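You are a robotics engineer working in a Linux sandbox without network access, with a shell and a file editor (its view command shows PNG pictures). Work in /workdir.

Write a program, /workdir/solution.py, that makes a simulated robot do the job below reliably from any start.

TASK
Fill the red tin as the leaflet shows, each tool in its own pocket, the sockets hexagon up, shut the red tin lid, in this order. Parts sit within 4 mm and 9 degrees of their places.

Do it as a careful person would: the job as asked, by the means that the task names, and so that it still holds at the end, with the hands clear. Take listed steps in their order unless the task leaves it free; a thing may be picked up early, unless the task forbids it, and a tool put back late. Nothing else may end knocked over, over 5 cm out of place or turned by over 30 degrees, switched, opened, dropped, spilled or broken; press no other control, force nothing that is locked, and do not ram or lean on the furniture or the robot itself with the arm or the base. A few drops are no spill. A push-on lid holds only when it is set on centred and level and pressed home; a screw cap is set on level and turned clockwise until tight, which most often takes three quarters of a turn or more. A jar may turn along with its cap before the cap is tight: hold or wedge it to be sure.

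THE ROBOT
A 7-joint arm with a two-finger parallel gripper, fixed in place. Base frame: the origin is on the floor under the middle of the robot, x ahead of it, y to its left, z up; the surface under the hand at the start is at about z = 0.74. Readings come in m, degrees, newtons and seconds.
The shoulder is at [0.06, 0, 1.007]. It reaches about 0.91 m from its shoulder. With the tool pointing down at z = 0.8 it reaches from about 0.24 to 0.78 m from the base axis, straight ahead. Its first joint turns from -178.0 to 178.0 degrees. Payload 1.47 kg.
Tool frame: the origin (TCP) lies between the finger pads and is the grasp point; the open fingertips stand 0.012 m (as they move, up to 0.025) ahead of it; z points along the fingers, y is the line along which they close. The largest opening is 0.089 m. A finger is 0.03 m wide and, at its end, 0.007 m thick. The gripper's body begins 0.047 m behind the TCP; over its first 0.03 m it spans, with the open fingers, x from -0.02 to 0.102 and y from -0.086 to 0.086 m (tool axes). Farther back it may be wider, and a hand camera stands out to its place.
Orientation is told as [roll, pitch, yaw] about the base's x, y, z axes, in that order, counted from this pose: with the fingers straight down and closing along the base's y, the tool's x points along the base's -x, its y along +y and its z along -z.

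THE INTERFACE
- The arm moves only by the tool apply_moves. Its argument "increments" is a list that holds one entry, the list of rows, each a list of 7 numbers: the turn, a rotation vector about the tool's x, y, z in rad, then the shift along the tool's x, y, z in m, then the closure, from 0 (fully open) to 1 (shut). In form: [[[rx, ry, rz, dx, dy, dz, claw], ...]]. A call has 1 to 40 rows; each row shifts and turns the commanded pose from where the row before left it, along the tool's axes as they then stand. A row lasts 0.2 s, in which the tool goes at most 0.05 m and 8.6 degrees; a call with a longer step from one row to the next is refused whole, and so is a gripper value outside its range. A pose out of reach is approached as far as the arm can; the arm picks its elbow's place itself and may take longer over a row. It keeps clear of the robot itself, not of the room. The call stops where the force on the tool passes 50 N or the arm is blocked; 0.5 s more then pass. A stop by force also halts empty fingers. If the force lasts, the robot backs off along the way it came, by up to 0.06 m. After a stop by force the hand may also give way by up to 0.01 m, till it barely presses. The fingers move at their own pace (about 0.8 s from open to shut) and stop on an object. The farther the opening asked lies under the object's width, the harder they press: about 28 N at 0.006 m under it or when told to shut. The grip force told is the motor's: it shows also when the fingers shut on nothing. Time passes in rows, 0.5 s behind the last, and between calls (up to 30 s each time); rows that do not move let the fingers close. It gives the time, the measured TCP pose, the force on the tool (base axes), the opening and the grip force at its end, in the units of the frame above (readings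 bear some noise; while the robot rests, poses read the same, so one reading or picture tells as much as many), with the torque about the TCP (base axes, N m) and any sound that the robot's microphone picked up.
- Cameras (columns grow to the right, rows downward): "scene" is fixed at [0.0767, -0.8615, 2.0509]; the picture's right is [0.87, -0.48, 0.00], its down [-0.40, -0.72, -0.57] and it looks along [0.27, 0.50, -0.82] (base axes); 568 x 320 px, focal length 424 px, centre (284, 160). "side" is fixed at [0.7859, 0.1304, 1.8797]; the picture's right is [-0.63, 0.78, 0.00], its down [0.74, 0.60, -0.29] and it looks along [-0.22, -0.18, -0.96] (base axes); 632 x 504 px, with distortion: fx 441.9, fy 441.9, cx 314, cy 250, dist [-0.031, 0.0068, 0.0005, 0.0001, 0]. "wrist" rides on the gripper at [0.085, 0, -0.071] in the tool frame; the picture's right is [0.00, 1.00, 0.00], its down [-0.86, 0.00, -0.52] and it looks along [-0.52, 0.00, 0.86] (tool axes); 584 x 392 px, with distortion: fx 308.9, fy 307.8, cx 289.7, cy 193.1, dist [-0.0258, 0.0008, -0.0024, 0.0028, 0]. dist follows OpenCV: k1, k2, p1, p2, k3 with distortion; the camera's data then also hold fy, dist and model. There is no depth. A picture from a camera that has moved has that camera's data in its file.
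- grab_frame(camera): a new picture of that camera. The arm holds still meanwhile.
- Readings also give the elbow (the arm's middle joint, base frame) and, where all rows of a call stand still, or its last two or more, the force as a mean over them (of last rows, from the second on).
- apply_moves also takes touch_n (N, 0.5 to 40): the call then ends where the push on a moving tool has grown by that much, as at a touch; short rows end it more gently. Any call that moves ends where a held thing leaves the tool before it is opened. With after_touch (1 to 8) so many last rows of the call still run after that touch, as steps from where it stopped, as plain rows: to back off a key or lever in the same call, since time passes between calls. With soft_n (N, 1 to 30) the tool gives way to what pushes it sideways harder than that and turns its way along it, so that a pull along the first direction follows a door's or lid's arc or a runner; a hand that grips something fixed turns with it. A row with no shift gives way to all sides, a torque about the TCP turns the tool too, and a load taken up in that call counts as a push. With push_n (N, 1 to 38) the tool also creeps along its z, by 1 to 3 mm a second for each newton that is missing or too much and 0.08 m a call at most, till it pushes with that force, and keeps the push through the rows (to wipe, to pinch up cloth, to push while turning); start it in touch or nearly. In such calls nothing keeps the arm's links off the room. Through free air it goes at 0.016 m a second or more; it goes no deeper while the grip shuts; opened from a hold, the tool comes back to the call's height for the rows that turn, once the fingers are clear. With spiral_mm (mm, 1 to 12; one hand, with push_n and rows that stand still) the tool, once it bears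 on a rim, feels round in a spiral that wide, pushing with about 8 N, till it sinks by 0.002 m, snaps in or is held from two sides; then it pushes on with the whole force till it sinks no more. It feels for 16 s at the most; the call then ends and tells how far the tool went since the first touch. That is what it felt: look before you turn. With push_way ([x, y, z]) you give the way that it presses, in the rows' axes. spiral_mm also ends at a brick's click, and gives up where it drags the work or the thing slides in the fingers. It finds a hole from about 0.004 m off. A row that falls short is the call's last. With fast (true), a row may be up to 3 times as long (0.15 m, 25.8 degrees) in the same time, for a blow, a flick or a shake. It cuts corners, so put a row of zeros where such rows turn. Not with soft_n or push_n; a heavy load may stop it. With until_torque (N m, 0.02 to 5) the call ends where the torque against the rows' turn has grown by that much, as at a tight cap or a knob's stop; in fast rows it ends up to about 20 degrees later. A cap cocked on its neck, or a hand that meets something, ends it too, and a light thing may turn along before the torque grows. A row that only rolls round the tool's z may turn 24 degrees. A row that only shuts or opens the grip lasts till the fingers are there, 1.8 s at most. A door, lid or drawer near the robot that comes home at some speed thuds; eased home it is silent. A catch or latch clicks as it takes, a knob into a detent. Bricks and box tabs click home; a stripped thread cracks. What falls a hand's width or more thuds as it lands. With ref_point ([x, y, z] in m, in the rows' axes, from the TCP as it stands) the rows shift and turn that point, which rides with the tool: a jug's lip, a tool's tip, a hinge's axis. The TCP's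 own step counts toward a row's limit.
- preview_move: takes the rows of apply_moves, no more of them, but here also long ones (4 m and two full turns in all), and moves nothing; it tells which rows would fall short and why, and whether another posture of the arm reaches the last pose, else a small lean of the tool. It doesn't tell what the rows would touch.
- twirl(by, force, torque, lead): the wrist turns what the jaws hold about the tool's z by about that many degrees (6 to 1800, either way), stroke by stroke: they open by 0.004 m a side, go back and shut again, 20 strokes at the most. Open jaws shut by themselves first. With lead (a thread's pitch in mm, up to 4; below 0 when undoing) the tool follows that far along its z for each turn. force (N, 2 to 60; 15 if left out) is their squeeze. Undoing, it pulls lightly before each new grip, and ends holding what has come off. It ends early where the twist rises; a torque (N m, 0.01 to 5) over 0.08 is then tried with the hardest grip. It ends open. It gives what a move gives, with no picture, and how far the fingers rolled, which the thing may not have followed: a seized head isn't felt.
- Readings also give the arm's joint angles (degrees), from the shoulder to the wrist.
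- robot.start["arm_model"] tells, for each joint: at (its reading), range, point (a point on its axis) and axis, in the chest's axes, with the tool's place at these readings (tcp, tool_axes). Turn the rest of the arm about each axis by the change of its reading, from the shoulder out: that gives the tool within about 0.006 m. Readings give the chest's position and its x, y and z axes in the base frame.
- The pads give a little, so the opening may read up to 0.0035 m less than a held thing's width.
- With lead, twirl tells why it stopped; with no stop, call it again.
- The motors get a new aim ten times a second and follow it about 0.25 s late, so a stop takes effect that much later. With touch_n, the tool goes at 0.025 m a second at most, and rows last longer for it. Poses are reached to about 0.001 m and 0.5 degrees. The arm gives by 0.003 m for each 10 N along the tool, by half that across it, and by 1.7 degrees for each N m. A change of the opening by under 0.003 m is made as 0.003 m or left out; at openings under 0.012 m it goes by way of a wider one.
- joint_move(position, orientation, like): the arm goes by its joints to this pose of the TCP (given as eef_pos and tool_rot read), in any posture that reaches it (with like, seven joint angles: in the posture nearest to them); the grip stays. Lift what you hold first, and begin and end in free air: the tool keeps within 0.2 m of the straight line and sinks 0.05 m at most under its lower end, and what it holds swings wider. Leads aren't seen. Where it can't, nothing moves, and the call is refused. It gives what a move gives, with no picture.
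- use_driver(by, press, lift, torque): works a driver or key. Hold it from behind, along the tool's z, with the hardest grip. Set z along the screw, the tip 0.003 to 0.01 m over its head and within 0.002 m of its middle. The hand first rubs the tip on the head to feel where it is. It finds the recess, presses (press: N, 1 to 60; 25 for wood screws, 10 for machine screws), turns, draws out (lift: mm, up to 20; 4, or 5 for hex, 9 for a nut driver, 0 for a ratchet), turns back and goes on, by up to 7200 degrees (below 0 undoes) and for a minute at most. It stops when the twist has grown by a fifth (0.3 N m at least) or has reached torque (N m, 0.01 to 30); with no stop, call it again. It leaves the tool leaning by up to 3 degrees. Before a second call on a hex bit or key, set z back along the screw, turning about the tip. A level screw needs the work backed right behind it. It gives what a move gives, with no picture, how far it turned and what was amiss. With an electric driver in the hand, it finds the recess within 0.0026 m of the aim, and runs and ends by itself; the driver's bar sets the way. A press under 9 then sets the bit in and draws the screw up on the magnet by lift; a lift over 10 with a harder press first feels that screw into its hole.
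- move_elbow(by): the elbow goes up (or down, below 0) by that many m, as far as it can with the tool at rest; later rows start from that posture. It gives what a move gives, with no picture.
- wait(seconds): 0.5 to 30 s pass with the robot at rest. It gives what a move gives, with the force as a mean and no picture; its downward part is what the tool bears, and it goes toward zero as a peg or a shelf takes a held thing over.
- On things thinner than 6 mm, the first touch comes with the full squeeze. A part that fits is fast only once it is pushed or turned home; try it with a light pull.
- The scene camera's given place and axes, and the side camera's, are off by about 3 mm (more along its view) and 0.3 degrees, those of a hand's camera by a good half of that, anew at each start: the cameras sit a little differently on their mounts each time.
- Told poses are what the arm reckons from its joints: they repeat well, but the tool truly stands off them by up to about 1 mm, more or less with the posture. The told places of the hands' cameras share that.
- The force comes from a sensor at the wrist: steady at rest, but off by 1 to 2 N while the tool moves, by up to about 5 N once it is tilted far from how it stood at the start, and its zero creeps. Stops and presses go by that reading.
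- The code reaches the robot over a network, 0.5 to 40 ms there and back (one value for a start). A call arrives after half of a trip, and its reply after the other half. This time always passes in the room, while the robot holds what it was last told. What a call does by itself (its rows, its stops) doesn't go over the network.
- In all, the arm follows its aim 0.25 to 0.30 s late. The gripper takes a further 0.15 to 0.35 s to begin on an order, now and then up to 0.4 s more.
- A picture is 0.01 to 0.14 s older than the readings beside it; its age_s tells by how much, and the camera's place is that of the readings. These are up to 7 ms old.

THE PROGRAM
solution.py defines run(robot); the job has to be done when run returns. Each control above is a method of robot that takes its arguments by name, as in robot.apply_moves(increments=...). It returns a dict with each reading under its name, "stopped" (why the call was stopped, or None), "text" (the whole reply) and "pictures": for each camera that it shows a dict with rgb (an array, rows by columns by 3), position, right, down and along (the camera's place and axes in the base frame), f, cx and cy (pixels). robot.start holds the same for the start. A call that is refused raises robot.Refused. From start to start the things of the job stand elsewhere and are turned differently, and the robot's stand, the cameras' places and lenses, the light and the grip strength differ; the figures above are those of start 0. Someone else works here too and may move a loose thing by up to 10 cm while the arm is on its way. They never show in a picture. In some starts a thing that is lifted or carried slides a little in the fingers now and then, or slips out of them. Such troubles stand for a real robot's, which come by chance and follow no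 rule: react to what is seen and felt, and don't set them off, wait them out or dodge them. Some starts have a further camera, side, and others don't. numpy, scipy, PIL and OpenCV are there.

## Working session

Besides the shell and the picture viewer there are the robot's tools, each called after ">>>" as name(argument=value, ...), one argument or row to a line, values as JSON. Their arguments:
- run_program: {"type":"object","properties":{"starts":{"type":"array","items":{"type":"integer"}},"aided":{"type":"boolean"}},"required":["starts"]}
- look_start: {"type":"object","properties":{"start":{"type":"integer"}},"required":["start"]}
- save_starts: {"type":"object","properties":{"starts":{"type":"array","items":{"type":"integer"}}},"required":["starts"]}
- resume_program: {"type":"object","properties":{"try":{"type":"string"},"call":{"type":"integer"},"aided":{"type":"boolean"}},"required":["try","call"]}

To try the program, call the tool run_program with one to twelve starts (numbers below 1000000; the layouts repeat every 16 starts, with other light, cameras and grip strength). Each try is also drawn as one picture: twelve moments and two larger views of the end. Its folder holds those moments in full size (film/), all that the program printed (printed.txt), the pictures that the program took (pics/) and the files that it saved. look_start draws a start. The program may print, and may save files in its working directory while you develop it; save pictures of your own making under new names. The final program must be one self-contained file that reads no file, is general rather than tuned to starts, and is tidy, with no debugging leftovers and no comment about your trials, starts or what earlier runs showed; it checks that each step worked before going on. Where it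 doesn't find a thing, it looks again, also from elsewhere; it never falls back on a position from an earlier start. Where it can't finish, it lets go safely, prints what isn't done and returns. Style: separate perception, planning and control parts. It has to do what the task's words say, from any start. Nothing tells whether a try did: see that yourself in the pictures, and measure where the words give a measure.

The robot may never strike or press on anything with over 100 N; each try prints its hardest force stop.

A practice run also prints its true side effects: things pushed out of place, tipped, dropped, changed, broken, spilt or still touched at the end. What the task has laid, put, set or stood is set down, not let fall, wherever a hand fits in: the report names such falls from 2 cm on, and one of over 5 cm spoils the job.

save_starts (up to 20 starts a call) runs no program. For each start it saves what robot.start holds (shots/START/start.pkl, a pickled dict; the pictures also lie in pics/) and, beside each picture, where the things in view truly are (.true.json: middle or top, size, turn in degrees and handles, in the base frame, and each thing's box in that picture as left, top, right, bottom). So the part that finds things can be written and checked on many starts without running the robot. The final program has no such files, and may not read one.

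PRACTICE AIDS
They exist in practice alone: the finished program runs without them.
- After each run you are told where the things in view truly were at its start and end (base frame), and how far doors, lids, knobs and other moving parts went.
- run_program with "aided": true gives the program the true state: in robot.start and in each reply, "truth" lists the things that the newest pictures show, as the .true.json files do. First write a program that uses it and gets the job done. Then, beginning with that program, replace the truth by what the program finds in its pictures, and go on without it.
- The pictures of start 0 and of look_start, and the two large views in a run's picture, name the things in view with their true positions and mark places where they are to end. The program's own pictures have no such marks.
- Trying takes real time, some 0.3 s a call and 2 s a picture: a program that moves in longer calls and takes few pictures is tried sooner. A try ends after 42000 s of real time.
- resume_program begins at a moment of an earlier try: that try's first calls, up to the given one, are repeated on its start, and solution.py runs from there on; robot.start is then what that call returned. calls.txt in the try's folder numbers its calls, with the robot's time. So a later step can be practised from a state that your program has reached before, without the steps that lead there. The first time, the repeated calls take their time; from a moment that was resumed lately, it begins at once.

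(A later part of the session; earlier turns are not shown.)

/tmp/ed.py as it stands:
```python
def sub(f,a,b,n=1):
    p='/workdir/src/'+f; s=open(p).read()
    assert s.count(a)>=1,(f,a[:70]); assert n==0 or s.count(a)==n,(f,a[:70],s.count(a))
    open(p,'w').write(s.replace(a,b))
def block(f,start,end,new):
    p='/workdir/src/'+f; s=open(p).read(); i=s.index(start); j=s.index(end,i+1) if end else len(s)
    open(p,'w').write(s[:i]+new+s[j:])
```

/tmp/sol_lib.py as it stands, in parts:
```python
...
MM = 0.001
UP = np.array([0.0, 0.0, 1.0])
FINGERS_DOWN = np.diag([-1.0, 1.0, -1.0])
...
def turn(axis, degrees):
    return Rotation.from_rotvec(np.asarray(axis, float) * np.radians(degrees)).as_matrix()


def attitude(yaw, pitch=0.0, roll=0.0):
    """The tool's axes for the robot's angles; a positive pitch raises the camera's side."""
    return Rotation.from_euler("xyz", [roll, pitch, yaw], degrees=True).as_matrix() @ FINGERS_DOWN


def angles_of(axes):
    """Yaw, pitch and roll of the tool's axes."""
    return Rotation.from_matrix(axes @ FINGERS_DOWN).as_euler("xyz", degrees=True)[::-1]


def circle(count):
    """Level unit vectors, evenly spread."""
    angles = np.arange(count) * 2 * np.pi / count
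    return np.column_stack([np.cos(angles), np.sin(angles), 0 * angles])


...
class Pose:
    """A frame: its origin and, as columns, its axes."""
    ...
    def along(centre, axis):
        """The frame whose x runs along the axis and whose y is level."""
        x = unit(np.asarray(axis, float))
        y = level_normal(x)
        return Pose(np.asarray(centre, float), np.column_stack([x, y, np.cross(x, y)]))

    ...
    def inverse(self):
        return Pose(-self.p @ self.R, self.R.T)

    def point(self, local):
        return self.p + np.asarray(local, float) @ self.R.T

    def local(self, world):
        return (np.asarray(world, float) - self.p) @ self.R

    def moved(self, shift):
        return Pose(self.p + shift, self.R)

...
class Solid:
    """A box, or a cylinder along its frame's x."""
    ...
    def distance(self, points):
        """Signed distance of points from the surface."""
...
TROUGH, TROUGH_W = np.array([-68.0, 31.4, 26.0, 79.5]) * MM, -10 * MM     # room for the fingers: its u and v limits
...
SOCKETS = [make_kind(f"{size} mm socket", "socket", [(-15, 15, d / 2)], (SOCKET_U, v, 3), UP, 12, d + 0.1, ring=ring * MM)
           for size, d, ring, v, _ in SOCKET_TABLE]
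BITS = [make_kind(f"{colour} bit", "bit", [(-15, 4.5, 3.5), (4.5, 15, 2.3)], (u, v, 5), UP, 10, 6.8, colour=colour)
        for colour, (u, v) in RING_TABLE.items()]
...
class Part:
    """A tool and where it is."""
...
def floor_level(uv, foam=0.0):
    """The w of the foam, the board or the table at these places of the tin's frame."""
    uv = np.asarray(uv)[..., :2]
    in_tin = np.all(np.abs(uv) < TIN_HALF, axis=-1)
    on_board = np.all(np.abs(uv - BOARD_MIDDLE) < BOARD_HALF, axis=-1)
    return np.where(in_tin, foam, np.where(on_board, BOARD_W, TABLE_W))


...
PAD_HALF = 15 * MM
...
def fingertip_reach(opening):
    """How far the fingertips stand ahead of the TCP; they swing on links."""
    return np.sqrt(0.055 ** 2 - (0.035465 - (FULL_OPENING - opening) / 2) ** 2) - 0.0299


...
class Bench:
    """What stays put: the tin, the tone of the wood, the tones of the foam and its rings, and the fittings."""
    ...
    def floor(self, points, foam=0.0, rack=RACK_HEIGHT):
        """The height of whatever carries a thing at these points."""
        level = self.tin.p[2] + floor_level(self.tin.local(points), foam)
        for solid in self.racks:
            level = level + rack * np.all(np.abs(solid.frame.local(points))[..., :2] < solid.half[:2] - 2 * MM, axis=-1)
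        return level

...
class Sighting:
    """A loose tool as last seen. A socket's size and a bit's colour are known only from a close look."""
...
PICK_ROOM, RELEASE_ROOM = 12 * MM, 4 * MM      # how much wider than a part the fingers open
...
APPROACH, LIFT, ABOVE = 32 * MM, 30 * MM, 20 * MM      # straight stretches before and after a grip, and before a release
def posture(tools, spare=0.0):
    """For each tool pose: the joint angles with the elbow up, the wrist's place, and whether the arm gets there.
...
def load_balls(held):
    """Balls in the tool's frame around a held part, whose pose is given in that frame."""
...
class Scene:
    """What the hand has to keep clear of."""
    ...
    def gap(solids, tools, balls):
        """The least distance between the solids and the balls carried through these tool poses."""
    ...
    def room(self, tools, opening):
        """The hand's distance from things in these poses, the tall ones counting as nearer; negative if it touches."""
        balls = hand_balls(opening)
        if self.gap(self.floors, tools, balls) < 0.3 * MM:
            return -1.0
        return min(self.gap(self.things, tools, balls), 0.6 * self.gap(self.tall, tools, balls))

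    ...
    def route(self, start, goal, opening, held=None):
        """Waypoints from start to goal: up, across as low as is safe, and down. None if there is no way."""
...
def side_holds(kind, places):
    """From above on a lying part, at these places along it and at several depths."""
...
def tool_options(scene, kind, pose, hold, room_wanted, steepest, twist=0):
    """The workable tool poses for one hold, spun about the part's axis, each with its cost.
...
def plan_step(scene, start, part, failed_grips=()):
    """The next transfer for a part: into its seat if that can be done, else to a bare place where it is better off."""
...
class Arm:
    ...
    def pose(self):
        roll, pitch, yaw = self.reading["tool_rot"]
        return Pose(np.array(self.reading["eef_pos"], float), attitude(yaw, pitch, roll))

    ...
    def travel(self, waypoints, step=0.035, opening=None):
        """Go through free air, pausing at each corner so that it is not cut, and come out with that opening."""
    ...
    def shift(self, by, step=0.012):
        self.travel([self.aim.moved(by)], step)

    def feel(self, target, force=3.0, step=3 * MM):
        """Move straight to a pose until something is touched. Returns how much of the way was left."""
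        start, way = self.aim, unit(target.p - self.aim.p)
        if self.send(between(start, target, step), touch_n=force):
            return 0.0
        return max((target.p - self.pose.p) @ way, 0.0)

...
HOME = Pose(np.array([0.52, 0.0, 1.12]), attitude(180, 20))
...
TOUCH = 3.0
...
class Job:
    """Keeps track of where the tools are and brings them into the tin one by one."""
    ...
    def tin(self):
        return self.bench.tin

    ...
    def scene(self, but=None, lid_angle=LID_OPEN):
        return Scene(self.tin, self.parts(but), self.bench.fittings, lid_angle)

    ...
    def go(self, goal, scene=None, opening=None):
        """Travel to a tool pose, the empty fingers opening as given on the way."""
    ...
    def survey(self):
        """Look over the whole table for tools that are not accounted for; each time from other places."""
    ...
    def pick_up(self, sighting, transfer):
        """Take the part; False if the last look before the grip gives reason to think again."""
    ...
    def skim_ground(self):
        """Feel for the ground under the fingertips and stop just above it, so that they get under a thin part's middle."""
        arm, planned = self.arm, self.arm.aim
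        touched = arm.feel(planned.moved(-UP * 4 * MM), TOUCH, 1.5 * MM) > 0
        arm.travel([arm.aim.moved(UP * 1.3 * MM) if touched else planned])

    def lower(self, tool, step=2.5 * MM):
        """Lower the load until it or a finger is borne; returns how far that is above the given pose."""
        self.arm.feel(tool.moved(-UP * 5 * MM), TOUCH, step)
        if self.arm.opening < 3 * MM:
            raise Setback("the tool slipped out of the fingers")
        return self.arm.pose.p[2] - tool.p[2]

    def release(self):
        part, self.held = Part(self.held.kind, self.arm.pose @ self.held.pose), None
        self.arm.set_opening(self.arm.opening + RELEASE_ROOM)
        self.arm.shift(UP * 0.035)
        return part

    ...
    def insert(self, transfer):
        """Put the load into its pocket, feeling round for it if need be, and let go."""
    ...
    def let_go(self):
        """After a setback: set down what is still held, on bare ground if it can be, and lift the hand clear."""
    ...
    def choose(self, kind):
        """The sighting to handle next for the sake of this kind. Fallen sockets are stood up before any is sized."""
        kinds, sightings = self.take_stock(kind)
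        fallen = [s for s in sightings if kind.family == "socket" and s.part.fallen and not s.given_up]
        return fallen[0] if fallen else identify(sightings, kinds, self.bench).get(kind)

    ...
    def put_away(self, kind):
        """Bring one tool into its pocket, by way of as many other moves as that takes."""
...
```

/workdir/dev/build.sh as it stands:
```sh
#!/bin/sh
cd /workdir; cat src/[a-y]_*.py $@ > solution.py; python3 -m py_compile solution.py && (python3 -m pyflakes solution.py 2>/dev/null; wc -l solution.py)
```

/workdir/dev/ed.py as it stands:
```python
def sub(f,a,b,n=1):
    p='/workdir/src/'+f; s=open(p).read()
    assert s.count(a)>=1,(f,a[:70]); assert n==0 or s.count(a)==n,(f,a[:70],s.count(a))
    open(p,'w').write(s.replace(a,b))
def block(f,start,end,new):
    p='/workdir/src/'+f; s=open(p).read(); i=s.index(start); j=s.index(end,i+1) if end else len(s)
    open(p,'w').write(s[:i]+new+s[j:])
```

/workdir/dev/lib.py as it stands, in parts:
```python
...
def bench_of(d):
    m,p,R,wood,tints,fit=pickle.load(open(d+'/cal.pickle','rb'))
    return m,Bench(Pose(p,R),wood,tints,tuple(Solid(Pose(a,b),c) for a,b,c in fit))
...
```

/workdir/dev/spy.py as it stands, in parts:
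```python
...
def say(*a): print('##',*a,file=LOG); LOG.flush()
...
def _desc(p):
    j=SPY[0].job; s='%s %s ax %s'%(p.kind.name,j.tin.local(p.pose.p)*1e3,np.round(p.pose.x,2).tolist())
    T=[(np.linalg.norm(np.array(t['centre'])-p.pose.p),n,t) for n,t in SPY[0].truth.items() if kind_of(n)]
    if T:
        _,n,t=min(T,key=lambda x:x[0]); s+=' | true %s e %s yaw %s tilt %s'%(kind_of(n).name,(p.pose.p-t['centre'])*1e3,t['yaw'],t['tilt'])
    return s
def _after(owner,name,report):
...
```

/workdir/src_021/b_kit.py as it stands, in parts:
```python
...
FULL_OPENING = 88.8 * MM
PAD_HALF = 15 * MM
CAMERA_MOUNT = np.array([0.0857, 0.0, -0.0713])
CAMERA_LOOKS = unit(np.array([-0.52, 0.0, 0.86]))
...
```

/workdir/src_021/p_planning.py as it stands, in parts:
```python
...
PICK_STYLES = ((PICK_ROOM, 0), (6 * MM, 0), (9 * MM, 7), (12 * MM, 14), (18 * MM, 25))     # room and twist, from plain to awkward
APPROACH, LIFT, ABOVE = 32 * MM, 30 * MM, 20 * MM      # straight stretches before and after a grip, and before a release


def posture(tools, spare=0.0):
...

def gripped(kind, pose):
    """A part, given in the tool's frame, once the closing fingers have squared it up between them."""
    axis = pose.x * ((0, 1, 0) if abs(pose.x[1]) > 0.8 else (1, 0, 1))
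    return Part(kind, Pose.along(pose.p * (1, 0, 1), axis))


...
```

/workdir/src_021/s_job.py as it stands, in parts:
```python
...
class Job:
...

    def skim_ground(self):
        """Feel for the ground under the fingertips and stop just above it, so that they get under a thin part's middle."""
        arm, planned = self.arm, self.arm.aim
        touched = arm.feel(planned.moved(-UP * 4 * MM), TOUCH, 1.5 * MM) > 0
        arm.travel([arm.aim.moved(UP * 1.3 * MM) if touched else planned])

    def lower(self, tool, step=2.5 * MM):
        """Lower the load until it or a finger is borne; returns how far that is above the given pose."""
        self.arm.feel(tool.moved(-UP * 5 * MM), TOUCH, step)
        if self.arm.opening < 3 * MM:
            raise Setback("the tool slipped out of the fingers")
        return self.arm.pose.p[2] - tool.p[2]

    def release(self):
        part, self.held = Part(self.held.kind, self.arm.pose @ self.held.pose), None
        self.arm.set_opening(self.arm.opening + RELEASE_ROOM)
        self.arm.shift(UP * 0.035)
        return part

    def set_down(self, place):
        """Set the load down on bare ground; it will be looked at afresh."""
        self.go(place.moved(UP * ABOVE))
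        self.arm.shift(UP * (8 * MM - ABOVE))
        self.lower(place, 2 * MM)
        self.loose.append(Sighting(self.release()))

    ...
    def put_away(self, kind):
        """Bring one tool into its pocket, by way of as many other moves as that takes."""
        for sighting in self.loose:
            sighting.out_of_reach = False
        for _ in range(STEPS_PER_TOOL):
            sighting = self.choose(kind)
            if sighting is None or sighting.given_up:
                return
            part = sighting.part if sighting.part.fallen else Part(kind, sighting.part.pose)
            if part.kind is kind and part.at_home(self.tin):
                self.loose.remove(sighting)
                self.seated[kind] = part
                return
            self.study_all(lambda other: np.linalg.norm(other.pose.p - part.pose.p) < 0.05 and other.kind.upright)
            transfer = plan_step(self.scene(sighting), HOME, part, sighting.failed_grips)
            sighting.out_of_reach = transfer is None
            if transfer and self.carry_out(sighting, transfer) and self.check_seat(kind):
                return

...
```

```bash
cd /workdir && sed -i "s#p='/workdir/src/'+f;#p='/workdir/src/'+f.removesuffix('.py')+'.py';#" dev/ed.py && python3 - <<'E'
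import sys; sys.path.insert(0,'dev')
from ed import *
block('s_job','    def skim_ground(self):','    def lower(self','''    def skim_ground(self):
        """Bring the fingertips right down to the ground, so that they get under a thin part's middle."""
        planned = self.arm.aim
        if not self.arm.feel(planned.moved(-UP * 5 * MM), TOUCH, 1.5 * MM):
            self.arm.travel([planned])

    def draw_out(self, sighting):
        """Press the closed fingertips on a lying part and draw it into the open. False if there is no way to."""
        arm, part = self.arm, sighting.part
        drag = plan_drag(self.scene(sighting), HOME, part)
        if drag is None:
            return False
        touch, pull = drag
        with suppress(Setback):
            self.go(touch.moved(UP * HOVER - touch.z * APPROACH), opening=0)
            if not arm.feel(touch.moved(UP * HOVER), TOUCH, 4 * MM) and arm.feel(touch.moved(-UP * 7 * MM), TOUCH, 1.5 * MM):
                arm.shift(-UP * 1.5 * MM)
                arm.feel(arm.aim.moved(pull), 15, 5 * MM)
                part = Part(part.kind, part.pose.moved((arm.pose.p - touch.p) * (0.8, 0.8, 0)))
            arm.shift(UP * HOVER - touch.z * APPROACH)
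        self.loose.remove(sighting)
        self.loose.append(Sighting(part))
        return True

''')
sub('s_job','''            sighting.out_of_reach = transfer is None
''','''            if not part.standing and (transfer is None or len(sighting.failed_grips) == 2) and self.draw_out(sighting):
                continue
            sighting.out_of_reach = transfer is None
''')
sub('p_planning','''APPROACH, LIFT, ABOVE = 32 * MM, 30 * MM, 20 * MM      # straight stretches before and after a grip, and before a release
''','''APPROACH, LIFT, ABOVE = 32 * MM, 30 * MM, 20 * MM      # straight stretches before and after a grip, and before a release
HOVER = 5 * MM              # the fingertips come in this high over a part that they are to drag
''')
sub('p_planning','''def gripped(kind, pose):''','''def open_pulls(scene, part):
    """Level shifts along which a lying part slides freely to where a hand can take it from above, the best first."""
    kind, balls, rated = part.kind, load_balls(part) + np.array([0, 0, 1, -1.5]) * MM, []
    for way, length in product(circle(12), (0.025, 0.05, 0.1)):
        slide = [Pose(distance * way, np.eye(3)) for distance in np.arange(5 * MM, length + MM, 5 * MM)]
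        if scene.gap(scene.things + scene.floors + scene.tall, slide, balls) > 0:
            end = scene.tin.local(part.pose.p + length * way)
            rest = Pose.along(scene.tin.point((*end[:2], floor_level(end) + kind.radius)), part.pose.x * (1, 1, 0))
            costs = [cost for hold in side_holds(kind, [kind.grip_at])[:2]
                     for _, cost in tool_options(scene, kind, rest, hold, PICK_ROOM, 20)]
            if costs:
                rated.append((min(costs) + length / (10 * MM), length * way))
    return [pull for _, pull in sorted(rated, key=lambda pair: pair[0])]


def fingertip_poses(spot, leans, yaws):
    """Poses of the closed fingers with their end face, or its lowest edge, on a spot; each with that edge's direction."""
    for (pitch, roll), yaw in product(leans, yaws):
        axes = attitude(yaw, pitch, roll)
        lowest = -np.sign(np.round(axes[2], 3)) * (PAD_HALF, FINGER_END, 0) + (0, 0, fingertip_reach(0))
        for aside in (0,) if pitch else (0, -10 * MM, 10 * MM):
            yield Pose(spot - axes @ (lowest + (aside, 0, 0)), axes), axes[:, 1] if pitch else axes[:, 0] if roll else UP


def plan_drag(scene, start, part):
    """Where the closed fingertips press on a lying part that cannot be gripped, and the pull that frees it; or None.

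    Their edge lies across the part. In a groove of the foam it lies along, and the pull leads to the trough.
    """
    tin, (first, last, radius) = scene.tin, max(part.kind.body, key=lambda piece: piece[1] - piece[0])
    top = tin.local(part.pose.point(((first + last) / 2, 0, 0)) + UP * radius)
    if top[2] < floor_level(top) + 1.5 * MM and not TROUGH[2] + PAD_HALF < top[1] < TROUGH[3] - PAD_HALF:
        pulls, top[2] = [tin.y * (TROUGH[2:].mean() - top[1])], 1 * MM
        yaws = angles_of(tin.R @ FINGERS_DOWN)[0] + np.array([90, 270])
        tools = [tool for tool, _ in fingertip_poses(tin.point(top), ((0, 35), (0, -35)), yaws)]
    else:
        leans = [(0, 0)] + [lean for angle in (20, 35, 55) for lean in ((angle, 0), (-angle, 0), (0, angle), (0, -angle))]
        pulls = open_pulls(scene, part)
        tools = [tool for tool, edge in fingertip_poses(tin.point(top), leans, range(0, 360, 15)) if abs(edge @ part.pose.x) < 0.7]
    for clearance in (3 * MM, 0):
        for tool in (tool for tool, reached in zip(tools, posture(tools, spare=5)[2]) if reached):
            way_in = [tool] + [tool.moved(UP * HOVER - share * APPROACH * tool.z) for share in (0, 0.5, 1)]
            if scene.room(way_in, 0) > clearance:
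                for pull in pulls[:6]:
                    way_out = [pose.moved(share * pull) for pose in way_in[::3] for share in np.linspace(0.1, 1, 10)]
                    if posture(way_out)[2].all() and scene.room(way_out, 0) > clearance and scene.route(start, way_in[-1], 0):
                        return tool, pull
    return None


def gripped(kind, pose):''')
sub('b_kit','PAD_HALF = 15 * MM\n','PAD_HALF, FINGER_END = 15 * MM, 7 * MM       # half of a finger\'s width, and its thickness at the end\n')
E
python3 -c "import sys; sys.path.insert(0,'dev'); import lib"
(timeout 560 python3 dev/t_plan4.py 1 120 bit > /tmp/a.txt 2>&1 & sleep 2; timeout 560 python3 dev/t_plan4.py 2 100 socket > /tmp/b.txt 2>&1; wait); cat /tmp/a.txt /tmp/b.txt
```

```text
re 154 176 ang 92 z 3 [ 0.6  -0.18]
re 136 362 ang 167 z -9 [ 0.6  -0.23]
re 147 142 ang 112 z 3 [ 0.56 -0.03]
   drag 159 197 ang 70 [-135.    0.    0.] [12.5  21.65  0.  ] 0.2
re 143 153 ang 22 z 3 [ 0.56 -0.18]
re 141 364 ang 156 z -9 [ 0.56 -0.03]
Counter({'Transfer': 114, 'FAIL': 5, 'tuple': 1}) [0.39 0.63 2.  ]
   drag 76 161 ang 146 [75.  0.  0.] [ 0. 50.  0.] 0.1
10 169 181 ang 166 z 8 [ 0.56 -0.23]
   drag 96 171 ang 170 [90.  0.  0.] [-25.   43.3   0. ] 0.1
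22 175 188 ang 160 z 15 [ 0.6  -0.08]
Counter({'Transfer': 96, 'tuple': 2, 'FAIL': 2}) [0.47 1.12 3.38]
```

```bash
cd /workdir && cat > dev/t_drag.py <<'E'
from lib import *
m,b0=bench_of('runs/021_start112')
for f in b0.fittings: print(b0.tin.local(f.frame.p)*1e3,f.half*1e3)
cases=[('b',154,176,92,.605,-.18),('b',136,363,167,.605,-.23),('b',147,142,112,.555,-.03),('b',143,153,22,.555,-.18),('b',141,364,156,.555,-.03),('10',169,181,166,.555,-.23),('22',175,188,160,.605,-.08),('b',114,205,105,.555,-.132),
 ('b',120,120,30,.555,-.132),('b',110,135,90,.605,-.132),('15',130,130,0,.555,-.132),('b',90,160,0,.555,-.132),('b',0,150.5,0,.555,-.132),('b',-84.5,50,90,.555,-.132)]
for n,u,v,a,x,y in cases:
    tin=Pose(np.array([x,y,.7693]),np.eye(3)); fit=[Solid(tin@b0.tin.inverse()@f.frame,f.half) for f in b0.fittings]; b=Bench(tin,None,None,fit)
    if n=='b': k=BITS[0]; others=[Part(j,tin@j.seat) for j in SOCKETS]
    else: k=next(j for j in SOCKETS if j.name[:2]==n); others=[Part(j,Pose.along(tin.point((.137,.185+.03*i,0)),UP)) for i,j in enumerate(BITS)]
    c=tin.point((u*MM,v*MM,0)); c[2]=b.floor(c)+k.radius; q=Part(k,Pose.along(c,turn(UP,a)[:,0])); sc=Scene(tin,others,fit)
    out=[]; t0=time.time()
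    for i in range(4):
        if plan_step(sc,HOME,q): out.append('GRIP'); break
        t=plan_drag(sc,HOME,q)
        if not t: out.append('FAIL pulls %d'%len(open_pulls(sc,q))); break
        out.append('%s %s'%(angles_of(t[0].R).round(),(t[1][:2]*1e3).round())); q=Part(k,q.pose.moved(t[1]))
    print(n,u,v,a,x,y,out,round(time.time()-t0))
E
python3 dev/t_drag.py
```

```text
[135.5 261.5 -11.8] [92.  14.   5.5]
[  55.5 -153.    -9.8] [ 2.5 10.   7.5]
[ 53.  153.5  -9.8] [ 3.  10.5  7.5]
[  43.  -295.    -9.8] [10.5  4.5  7.5]
[  13.  -339.    -9.8] [10.5  4.5  7.5]
[ -32.  -339.    -9.8] [13.5  4.5  7.5]
[ -53.  -296.    -9.8] [13.5  5.5  7.5]
[-55.  153.5  -9.8] [3.  9.5 7.5]
[ -55.  -153.    -9.8] [2.5 9.5 7.5]
[-86.5 114.5  -9.8] [9.  2.  7.5]
[ -86.  -115.5   -9.8] [9.  2.5 7.5]
b 154 176 92 0.605 -0.18 ['FAIL pulls 0'] 2
b 136 363 167 0.605 -0.23 ['FAIL pulls 8'] 1
b 147 142 112 0.555 -0.03 ['FAIL pulls 1'] 3
b 143 153 22 0.555 -0.18 ['FAIL pulls 0'] 3
b 141 364 156 0.555 -0.03 ['FAIL pulls 0'] 1
10 169 181 166 0.555 -0.23 ['FAIL pulls 0'] 3
22 175 188 160 0.605 -0.08 ['FAIL pulls 0'] 2
b 114 205 105 0.555 -0.132 ['[180.   0.   0.] [-25.   0.]', 'GRIP'] 2
b 120 120 30 0.555 -0.132 ['FAIL pulls 0'] 2
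b 110 135 90 0.605 -0.132 ['FAIL pulls 0'] 2
15 130 130 0 0.555 -0.132 ['FAIL pulls 0'] 4
b 90 160 0 0.555 -0.132 ['[-60.   0.   0.] [-25.  43.]', 'GRIP'] 2
b 0 150.5 0 0.555 -0.132 ['GRIP'] 0
b -84.5 50 90 0.555 -0.132 ['GRIP'] 0
```

```bash
cd /workdir && python3 - <<'E'
import sys; sys.path.insert(0,'dev')
from ed import *
block('p_planning','def open_pulls(','def plan_drag(','''def open_pulls(scene, part, spot):
    """Level shifts that bring a spot of a lying part to where it can be gripped, or at least out from under the lid."""
    kind, ball, rated = part.kind, np.array([[*spot, part.kind.radius - 1.5 * MM]]), []
    for way, length in product(circle(16), (0.025, 0.05, 0.1)):
        slide = [Pose(distance * way + UP * MM, np.eye(3)) for distance in np.arange(5 * MM, length + MM, 5 * MM)]
        if scene.gap(scene.things + scene.floors + scene.tall, slide, ball) > 0:
            end = scene.tin.local(part.pose.p + length * way)
            rest = Pose.along(scene.tin.point((*end[:2], floor_level(end) + kind.radius)), part.pose.x * (1, 1, 0))
            costs = [cost + length / (10 * MM) for hold in side_holds(kind, [kind.grip_at])[:2]
                     for _, cost in tool_options(scene, kind, rest, hold, PICK_ROOM, 45)]
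            before, after = scene.lid.distance(np.array([part.pose.p, rest.p]) + UP * 0.06)
            if costs or after > before + 0.01:
                rated.append((min(costs, default=100 - after), length * way))
    return [pull for _, pull in sorted(rated, key=lambda pair: pair[0])]


def fingertip_poses(spot, leans, yaws):
    """Poses of the closed fingers with their end face, or its lowest edge, on a spot; each with that edge's direction."""
    for (pitch, roll), yaw in product(leans, yaws):
        axes = attitude(yaw, pitch, roll)
        lowest = -np.sign(np.round(axes[2], 3)) * (PAD_HALF, FINGER_END, 0) + (0, 0, fingertip_reach(0))
        for aside in product((0,) if pitch else (0, -11 * MM, 11 * MM), (0,) if roll else (0, -5 * MM, 5 * MM)):
            yield Pose(spot - axes @ (lowest + (*aside, 0)), axes), axes[:, 1] if pitch else axes[:, 0] if roll else UP


''')
sub('p_planning','''    top = tin.local(part.pose.point(((first + last) / 2, 0, 0)) + UP * radius)
''','''    spot = part.pose.point(((first + last) / 2, 0, 0))
    top = tin.local(spot + UP * radius)
''')
sub('p_planning','pulls = open_pulls(scene, part)','pulls = open_pulls(scene, part, spot)')
sub('p_planning','for pull in pulls[:6]:','for pull in pulls[:10]:')
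E
sed -i 's/open_pulls(sc,q)/open_pulls(sc,q,q.pose.p)/' dev/t_drag.py; python3 dev/t_drag.py | tail -14
```

```text
b 154 176 92 0.605 -0.18 ['[-135.    0.   20.] [  0. 100.]', 'GRIP'] 2
b 136 363 167 0.605 -0.23 ['FAIL pulls 19'] 1
b 147 142 112 0.555 -0.03 ['FAIL pulls 24'] 3
b 143 153 22 0.555 -0.18 ['FAIL pulls 13'] 3
b 141 364 156 0.555 -0.03 ['FAIL pulls 19'] 1
10 169 181 166 0.555 -0.23 ['[-135.    0.   20.] [  0. 100.]', 'GRIP'] 3
22 175 188 160 0.605 -0.08 ['[-60. -20.   0.] [ 0. 25.]', 'GRIP'] 2
b 114 205 105 0.555 -0.132 ['[75.  0.  0.] [-25.   0.]', 'GRIP'] 2
b 120 120 30 0.555 -0.132 ['FAIL pulls 14'] 2
b 110 135 90 0.605 -0.132 ['FAIL pulls 9'] 2
15 130 130 0 0.555 -0.132 ['FAIL pulls 11'] 3
b 90 160 0 0.555 -0.132 ['[105.   0.   0.] [-19.  46.]', 'GRIP'] 2
b 0 150.5 0 0.555 -0.132 ['GRIP'] 0
b -84.5 50 90 0.555 -0.132 ['GRIP'] 0
```

```bash
cd /workdir && cat > dev/t_drag2.py <<'E'
from lib import *
m,b0=bench_of('runs/021_start112')
for n,u,v,a,x,y in [('b',136,363.6,167,.605,-.23),('b',147,142,112,.555,-.03),('b',143,153,22,.555,-.18),('b',120,120,30,.555,-.132),('b',110,135,90,.605,-.132),('15',130,130,0,.555,-.132)]:
    tin=Pose(np.array([x,y,.7693]),np.eye(3)); fit=[Solid(tin@b0.tin.inverse()@f.frame,f.half) for f in b0.fittings]; b=Bench(tin,None,None,fit)
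    if n=='b': k=BITS[0]; others=[Part(j,tin@j.seat) for j in SOCKETS]
    else: k=next(j for j in SOCKETS if j.name[:2]==n); others=[Part(j,Pose.along(tin.point((.137,.185+.03*i,0)),UP)) for i,j in enumerate(BITS)]
    c=tin.point((u*MM,v*MM,0)); c[2]=b.floor(c)+k.radius; q=Part(k,Pose.along(c,turn(UP,a)[:,0])); sc=Scene(tin,others,fit)
    leans=[(p,r) for p in (0,20,-20,35,-35,45,55,-55,65) for r in (0,20,-20,35,-35,45,-45,55,-55,65,-65)]
    tools=[t for t,e in fingertip_poses(c+UP*k.radius,leans,range(0,360,15))]
    ok=posture(tools,5)[2]; tools=[t for t,o in zip(tools,ok) if o]
    R=[(sc.room([t],0),t) for t in tools]; R.sort(key=lambda x:-x[0])
    print(n,u,v,len(tools),sum(r>0 for r,_ in R),[(round(r*1e3,1),angles_of(t.R).round().tolist()) for r,t in R[:4]])
E
python3 dev/t_drag2.py
```

```text
b 136 363.6 963 57 [(np.float64(4.7), [150.0, 65.0, 0.0]), (np.float64(3.7), [-90.0, 20.0, 20.0]), (np.float64(3.7), [90.0, -20.0, -20.0]), (np.float64(3.6), [-90.0, 20.0, 0.0])]
b 147 142 1151 9 [(np.float64(1.6), [105.0, 65.0, 0.0]), (np.float64(1.3), [180.0, 20.0, 55.0]), (np.float64(1.3), [0.0, -20.0, -55.0]), (np.float64(1.2), [165.0, 45.0, 55.0])]
b 143 153 1212 83 [(np.float64(4.2), [150.0, 35.0, 45.0]), (np.float64(3.9), [165.0, 35.0, 45.0]), (np.float64(3.3), [180.0, 20.0, 45.0]), (np.float64(3.3), [0.0, -20.0, -45.0])]
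b 120 120 1324 0 [(np.float64(-8.2), [165.0, 45.0, 65.0]), (np.float64(-8.5), [165.0, 35.0, 65.0]), (np.float64(-8.9), [165.0, 20.0, 65.0]), (np.float64(-8.9), [180.0, 20.0, 65.0])]
b 110 135 1145 0 [(np.float64(-7.4), [180.0, 20.0, 65.0]), (np.float64(-7.7), [-165.0, 20.0, 65.0]), (np.float64(-8.3), [180.0, 0.0, 55.0]), (np.float64(-8.3), [0.0, 0.0, -55.0])]
15 130 130 1304 0 [(np.float64(-6.5), [-150.0, -0.0, 65.0]), (np.float64(-6.5), [30.0, 0.0, -65.0]), (np.float64(-7.0), [165.0, 35.0, 65.0]), (np.float64(-7.1), [-165.0, 20.0, 65.0])]
```

```bash
cd /workdir && python3 - <<'E'
import sys; sys.path.insert(0,'dev')
from ed import *
sub('p_planning','''        tools = [tool for tool, edge in fingertip_poses(tin.point(top), leans, range(0, 360, 15)) if abs(edge @ part.pose.x) < 0.7]
''','''        options = fingertip_poses(tin.point(top), leans, range(0, 360, 15))
        tools = [tool for tool, _ in sorted(options, key=lambda option: abs(option[1] @ part.pose.x) > 0.7)]
''')
sub('p_planning','''        leans = [(0, 0)] + [lean for angle in (20, 35, 55) for lean in ((angle, 0), (-angle, 0), (0, angle), (0, -angle))]
''','''        leans = sorted(product((0, 20, -20, 35, 55), (0, 20, -20, 45, -45)), key=np.linalg.norm)
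''')
sub('p_planning','Their edge lies across the part. In a groove','Their edge lies across the part if it can. In a groove')
E
python3 dev/t_drag.py | tail -14
cat >> dev/spy.py <<'E'
_after(None,'plan_drag',lambda r,sc,st,p,*a:'NODRAG '+_desc(p) if r is None else 'DRAG %s tool %s pull %s'%(_desc(p),angles_of(r[0].R).round(),r[1]*1e3))
E
cat > dev/scenario.py <<'E'

# ---- development: lay bits in awkward places on purpose, then let the job fetch them
PIC_LIMIT=1000
SCEN=[[(-52,110,90,0),(-20,10,90,0),(14,5,90,0),(112,215,270,1),(112,260,180,1),(160,200,270,1)],
      [(14,112,90,0),(-52,5,90,0),(-20,105,90,0),(115,200,270,1),(60,366,180,1),(14,-33,90,0)]]
def fill(s):
    s.survey(); arm=s.arm
    for kind,(u,v,yaw,force) in zip(BITS,SCEN[int(abs(arm.robot.start['eef_pos'][0])*1e4)%2]):
        SPY[0].kind=kind.name.replace(' ','')[:9]
        with suppress(Setback):
            sighting=s.choose(kind); t=plan_step(s.scene(sighting),HOME,Part(kind,sighting.part.pose))
            if not s.pick_up(sighting,t): continue
            for y in (yaw,yaw+180):
                R=s.tin.R@attitude(y,58); c=s.tin.point((u*MM,v*MM,floor_level((u*MM,v*MM))+.016))
                tool=Pose(c-R@s.held.pose.p,R)
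                if s.scene().route(arm.aim,tool.moved(UP*.03),arm.opening,s.held) and posture([tool])[2][0]: break
            s.go(tool.moved(UP*.03)); arm.feel(tool.moved(-UP*.012),TOUCH,2*MM); arm.shift(UP*.001); s.release()
            say('SCENARIO',kind.name,u,v)
        if s.held is not None: s.let_go()
        real=globals()['plan_step']; first=[force]
        def once(sc,st,p,*a):
            if first[0] and not p.standing: first[0]=0; return None
            return real(sc,st,p,*a)
        globals()['plan_step']=once
        s.put_away(kind); globals()['plan_step']=real
Job.fill=fill
E
dev/build.sh dev/spy.py dev/scenario.py; for n in 0 1 2 3 4 5; do :; done; ls shots | head -50
```

```text
b 154 176 92 0.605 -0.18 ['[ 75.  35. -20.] [  0. 100.]', 'GRIP'] 2
b 136 363 167 0.605 -0.23 ['[-135.   20.    0.] [ 0. 25.]', 'GRIP'] 2
b 147 142 112 0.555 -0.03 ['FAIL pulls 24'] 3
b 143 153 22 0.555 -0.18 ['[165.  20.  45.] [-92.  38.]', 'GRIP'] 3
b 141 364 156 0.555 -0.03 ['[150.  55. -20.] [-35.  35.]', 'GRIP'] 1
10 169 181 166 0.555 -0.23 ['[-135.    0.   20.] [  0. 100.]', 'GRIP'] 3
22 175 188 160 0.605 -0.08 ['[-150.    0.   20.] [ 0. 25.]', 'GRIP'] 2
b 114 205 105 0.555 -0.132 ['[75.  0.  0.] [-25.   0.]', 'GRIP'] 2
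b 120 120 30 0.555 -0.132 ['FAIL pulls 14'] 3
b 110 135 90 0.605 -0.132 ['FAIL pulls 9'] 3
15 130 130 0 0.555 -0.132 ['FAIL pulls 11'] 5
b 90 160 0 0.555 -0.132 ['[105.   0.   0.] [-19.  46.]', 'GRIP'] 2
b 0 150.5 0 0.555 -0.132 ['GRIP'] 0
b -84.5 50 90 0.555 -0.132 ['GRIP'] 0
2136 solution.py
0
1
10
11
12
13
14
15
2
3
4
5
6
7
8
9
```

>>> run_program(
  starts=[0,17,18,19],
  aided=true,
)

```text
start 0: the program ran to its end; ended at 911 s after 462 calls; force stops 0; side effects: none; picture: runs/022_start0/film.png
truly, at the start (base frame, m): twenty-two millimetre chrome socket middle [0.747, 0.106, 0.767], turned -126.0 degrees; nineteen millimetre chrome socket middle [0.411, -0.107, 0.755], turned -107.0 degrees; seventeen millimetre chrome socket middle [0.51, -0.003, 0.767], turned -30.0 degrees; fifteen millimetre chrome socket middle [0.628, -0.056, 0.767], turned 8.0 degrees; fourteen millimetre chrome socket middle [0.452, 0.172, 0.755], turned -54.0 degrees; thirteen millimetre chrome socket middle [0.519, 0.152, 0.749], turned -180.0 degrees; twelve millimetre chrome socket middle [0.659, 0.023, 0.767], turned -32.0 degrees; eleven millimetre chrome socket middle [0.726, -0.052, 0.767], turned -166.0 degrees; ten millimetre chrome socket middle [0.474, 0.043, 0.767], turned -7.0 degrees; red cross bit middle [0.692, -0.017, 0.769], turned -90.0 degrees; yellow hex bit middle [0.692, 0.103, 0.769], turned -90.0 degrees; green star bit middle [0.692, 0.013, 0.769], turned -90.0 degrees; blue flat bit middle [0.692, -0.047, 0.769], turned -90.0 degrees; orange square bit middle [0.692, 0.043, 0.769], turned -90.0 degrees; white triangle bit middle [0.692, 0.073, 0.769], turned -90.0 degrees; large knurled ratchet middle [0.581, -0.432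, 0.771], turned 0.0 degrees
truly, at the end (base frame, m): twenty-two millimetre chrome socket middle [0.747, 0.106, 0.767], turned -126.0 degrees; nineteen millimetre chrome socket middle [0.411, -0.107, 0.755], turned -107.0 degrees; seventeen millimetre chrome socket middle [0.51, -0.003, 0.767], turned -30.0 degrees; fifteen millimetre chrome socket middle [0.628, -0.056, 0.767], turned 8.0 degrees; fourteen millimetre chrome socket middle [0.452, 0.172, 0.755], turned -54.0 degrees; thirteen millimetre chrome socket middle [0.519, 0.152, 0.749], turned -180.0 degrees; twelve millimetre chrome socket middle [0.659, 0.023, 0.767], turned -32.0 degrees; eleven millimetre chrome socket middle [0.726, -0.052, 0.767], turned -166.0 degrees; ten millimetre chrome socket middle [0.474, 0.043, 0.767], turned -7.0 degrees; white triangle bit middle [0.692, 0.073, 0.769], turned -90.0 degrees; large knurled ratchet middle [0.581, -0.432, 0.771], turned 0.0 degrees; small knurled ratchet middle [0.569, -0.484, 0.772], turned 0.0 degrees; long chrome extension middle [0.427, -0.466, 0.747], turned -89.0 degrees; short chrome extension middle [0.495, -0.6, 0.756], turned 54.0 degrees; red tin lid middle [0.703, -0.232, 0.822], turned to 130.0 degrees (shut 0.0, open 130.0); socket set leaflet middle [0.88, 0.152, 0.873], turned -90.0 degrees
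truly, parts that move: red tin lid turns from 0 (shut) to 130 (open) degrees: 130 at the start, 130 to 130 on the way, 130 at the end

start 17: the program ran to its end; ended at 2668 s after 1286 calls; force stops 0; side effects: none; picture: runs/022_start17/film.png
truly, at the start (base frame, m): twenty-two millimetre chrome socket middle [0.633, 0.149, 0.767], turned 73.0 degrees; nineteen millimetre chrome socket middle [0.421, 0.204, 0.755], turned -83.0 degrees; seventeen millimetre chrome socket middle [0.421, 0.091, 0.755], turned -4.0 degrees; fifteen millimetre chrome socket middle [0.724, 0.073, 0.767], turned 16.0 degrees; fourteen millimetre chrome socket middle [0.487, 0.252, 0.75], turned 179.0 degrees; thirteen millimetre chrome socket middle [0.559, 0.135, 0.767], turned -90.0 degrees; twelve millimetre chrome socket middle [0.592, 0.207, 0.767], turned -19.0 degrees; eleven millimetre chrome socket middle [0.596, 0.059, 0.767], turned -139.0 degrees; ten millimetre chrome socket middle [0.487, 0.157, 0.767], turned -166.0 degrees; red cross bit middle [0.692, 0.083, 0.769], turned -90.0 degrees; yellow hex bit middle [0.692, 0.203, 0.769], turned -90.0 degrees; green star bit middle [0.692, 0.113, 0.769], turned -90.0 degrees; blue flat bit middle [0.692, 0.053, 0.769], turned -90.0 degrees; orange square bit middle [0.692, 0.143, 0.769], turned -90.0 degrees; white triangle bit middle [0.692, 0.173, 0.769], turned -90.0 degrees; large knurled ratchet middle [0.58, -0.332, 0.771], turned 0.0 degrees
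truly, at the end (base frame, m): twenty-two millimetre chrome socket middle [0.633, 0.149, 0.767], turned 73.0 degrees; nineteen millimetre chrome socket middle [0.421, 0.204, 0.755], turned -83.0 degrees; seventeen millimetre chrome socket middle [0.421, 0.091, 0.755], turned -4.0 degrees; fifteen millimetre chrome socket middle [0.724, 0.073, 0.767], turned 16.0 degrees; fourteen millimetre chrome socket middle [0.487, 0.252, 0.75], turned 179.0 degrees; thirteen millimetre chrome socket middle [0.559, 0.135, 0.767], turned -90.0 degrees; twelve millimetre chrome socket middle [0.592, 0.207, 0.767], turned -19.0 degrees; eleven millimetre chrome socket middle [0.596, 0.059, 0.767], turned -139.0 degrees; ten millimetre chrome socket middle [0.487, 0.157, 0.767], turned -166.0 degrees; orange square bit middle [0.539, -0.235, 0.774], turned -90.0 degrees; white triangle bit middle [0.57, -0.155, 0.765], turned 0.0 degrees; large knurled ratchet middle [0.581, -0.332, 0.771], turned 0.0 degrees; small knurled ratchet middle [0.569, -0.384, 0.772], turned 0.0 degrees; long chrome extension middle [0.42, -0.278, 0.747], turned 71.0 degrees; short chrome extension middle [0.505, -0.524, 0.753], turned -76.0 degrees; red tin lid middle [0.703, -0.132, 0.822], turned to 130.0 degrees (shut 0.0, open 130.0)
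truly, parts that move: red tin lid turns from 0 (shut) to 130 (open) degrees: 130 at the start, 130 to 130 on the way, 130 at the end
Not in the tin: 22 mm socket, 19 mm socket, 17 mm socket, 15 mm socket, 14 mm socket, 13 mm socket, 12 mm socket, 11 mm socket, 10 mm socket, red bit, yellow bit, green bit, blue bit, white bit, large ratchet, small ratchet, long extension, short extension
The lid is not shut.

start 18: the program ran to its end; ended at 1912 s after 942 calls; force stops 0; side effects: none; picture: runs/022_start18/film.png
truly, at the start (base frame, m): twenty-two millimetre chrome socket middle [0.631, 0.206, 0.767], turned -59.0 degrees; nineteen millimetre chrome socket middle [0.525, 0.125, 0.767], turned -113.0 degrees; seventeen millimetre chrome socket middle [0.591, 0.13, 0.767], turned 104.0 degrees; fifteen millimetre chrome socket middle [0.648, 0.114, 0.767], turned -88.0 degrees; fourteen millimetre chrome socket middle [0.531, 0.224, 0.767], turned -4.0 degrees; thirteen millimetre chrome socket middle [0.473, 0.092, 0.755], turned -111.0 degrees; twelve millimetre chrome socket middle [0.621, 0.307, 0.749], turned 1.0 degrees; eleven millimetre chrome socket middle [0.704, 0.097, 0.767], turned -13.0 degrees; ten millimetre chrome socket middle [0.492, 0.314, 0.755], turned -153.0 degrees; red cross bit middle [0.742, 0.133, 0.769], turned -90.0 degrees; yellow hex bit middle [0.742, 0.253, 0.769], turned -90.0 degrees; green star bit middle [0.742, 0.163, 0.769], turned -90.0 degrees; blue flat bit middle [0.742, 0.103, 0.769], turned -90.0 degrees; orange square bit middle [0.742, 0.193, 0.769], turned -90.0 degrees; white triangle bit middle [0.742, 0.223, 0.769], turned -90.0 degrees; large knurled ratchet middle [0.631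, -0.282, 0.771], turned 0.0 degrees
truly, at the end (base frame, m): twenty-two millimetre chrome socket middle [0.631, 0.206, 0.767], turned -59.0 degrees; nineteen millimetre chrome socket middle [0.525, 0.125, 0.767], turned -113.0 degrees; seventeen millimetre chrome socket middle [0.591, 0.13, 0.767], turned 104.0 degrees; fifteen millimetre chrome socket middle [0.648, 0.114, 0.767], turned -88.0 degrees; fourteen millimetre chrome socket middle [0.531, 0.224, 0.767], turned -4.0 degrees; thirteen millimetre chrome socket middle [0.473, 0.092, 0.755], turned -111.0 degrees; twelve millimetre chrome socket middle [0.621, 0.307, 0.749], turned 1.0 degrees; eleven millimetre chrome socket middle [0.662, 0.186, 0.767], turned -14.0 degrees; ten millimetre chrome socket middle [0.492, 0.314, 0.755], turned -153.0 degrees; blue flat bit middle [0.589, -0.159, 0.774], turned -89.0 degrees; orange square bit middle [0.589, -0.183, 0.774], turned -91.0 degrees; white triangle bit middle [0.619, -0.109, 0.765], turned 0.0 degrees; large knurled ratchet middle [0.631, -0.282, 0.771], turned 0.0 degrees; small knurled ratchet middle [0.619, -0.334, 0.772], turned 0.0 degrees; long chrome extension middle [0.617, -0.376, 0.765], turned 0.0 degrees; short chrome extension middle [0.57, -0.491, 0.747], turned -38.0 degrees
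truly, parts that move: red tin lid turns from 0 (shut) to 130 (open) degrees: 130 at the start, 130 to 130 on the way, 130 at the end
Not in the tin: 22 mm socket, 19 mm socket, 17 mm socket, 15 mm socket, 14 mm socket, 13 mm socket, 12 mm socket, 11 mm socket, 10 mm socket, red bit, yellow bit, green bit, white bit, large ratchet, small ratchet, long extension, short extension
The lid is not shut.

start 19: the program ran to its end; ended at 3081 s after 1597 calls; force stops 0; side effects: none; picture: runs/022_start19/film.png
truly, at the start (base frame, m): twenty-two millimetre chrome socket middle [0.747, 0.088, 0.767], turned -70.0 degrees; nineteen millimetre chrome socket middle [0.42, -0.037, 0.753], turned 95.0 degrees; seventeen millimetre chrome socket middle [0.421, 0.078, 0.755], turned 146.0 degrees; fifteen millimetre chrome socket middle [0.638, 0.03, 0.767], turned 134.0 degrees; fourteen millimetre chrome socket middle [0.508, 0.096, 0.767], turned 11.0 degrees; thirteen millimetre chrome socket middle [0.524, -0.003, 0.767], turned -128.0 degrees; twelve millimetre chrome socket middle [0.751, 0.188, 0.755], turned 66.0 degrees; eleven millimetre chrome socket middle [0.659, -0.018, 0.767], turned 33.0 degrees; ten millimetre chrome socket middle [0.482, 0.21, 0.755], turned -173.0 degrees; red cross bit middle [0.692, 0.033, 0.769], turned -90.0 degrees; yellow hex bit middle [0.692, 0.153, 0.769], turned -90.0 degrees; green star bit middle [0.692, 0.063, 0.769], turned -90.0 degrees; blue flat bit middle [0.692, 0.003, 0.769], turned -90.0 degrees; orange square bit middle [0.692, 0.093, 0.769], turned -90.0 degrees; white triangle bit middle [0.692, 0.123, 0.769], turned -90.0 degrees; large knurled ratchet middle [0.581, -0.382, 0.771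], turned 0.0 degrees
truly, at the end (base frame, m): twenty-two millimetre chrome socket middle [0.747, 0.088, 0.767], turned -70.0 degrees; nineteen millimetre chrome socket middle [0.42, -0.037, 0.753], turned 95.0 degrees; seventeen millimetre chrome socket middle [0.421, 0.078, 0.755], turned 146.0 degrees; fifteen millimetre chrome socket middle [0.636, 0.03, 0.767], turned 134.0 degrees; fourteen millimetre chrome socket middle [0.508, 0.096, 0.767], turned 11.0 degrees; thirteen millimetre chrome socket middle [0.524, -0.003, 0.767], turned -128.0 degrees; twelve millimetre chrome socket middle [0.751, 0.188, 0.755], turned 66.0 degrees; eleven millimetre chrome socket middle [0.659, -0.018, 0.767], turned 33.0 degrees; ten millimetre chrome socket middle [0.482, 0.21, 0.755], turned -173.0 degrees; yellow hex bit middle [0.571, -0.284, 0.774], turned 150.0 degrees; green star bit middle [0.571, -0.308, 0.774], turned 150.0 degrees; orange square bit middle [0.539, -0.283, 0.774], turned -90.0 degrees; white triangle bit middle [0.569, -0.207, 0.765], turned -2.0 degrees; large knurled ratchet middle [0.581, -0.382, 0.771], turned 0.0 degrees; small knurled ratchet middle [0.569, -0.434, 0.772], turned 0.0 degrees; long chrome extension middle [0.567, -0.476, 0.765], turned 0.0 degrees
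truly, parts that move: red tin lid turns from 0 (shut) to 130 (open) degrees: 130 at the start, 130 to 130 on the way, 130 at the end
Not in the tin: 22 mm socket, 19 mm socket, 17 mm socket, 15 mm socket, 14 mm socket, 13 mm socket, 12 mm socket, 11 mm socket, 10 mm socket, red bit, blue bit, white bit, large ratchet, small ratchet, long extension, short extension
The lid is not shut.
```

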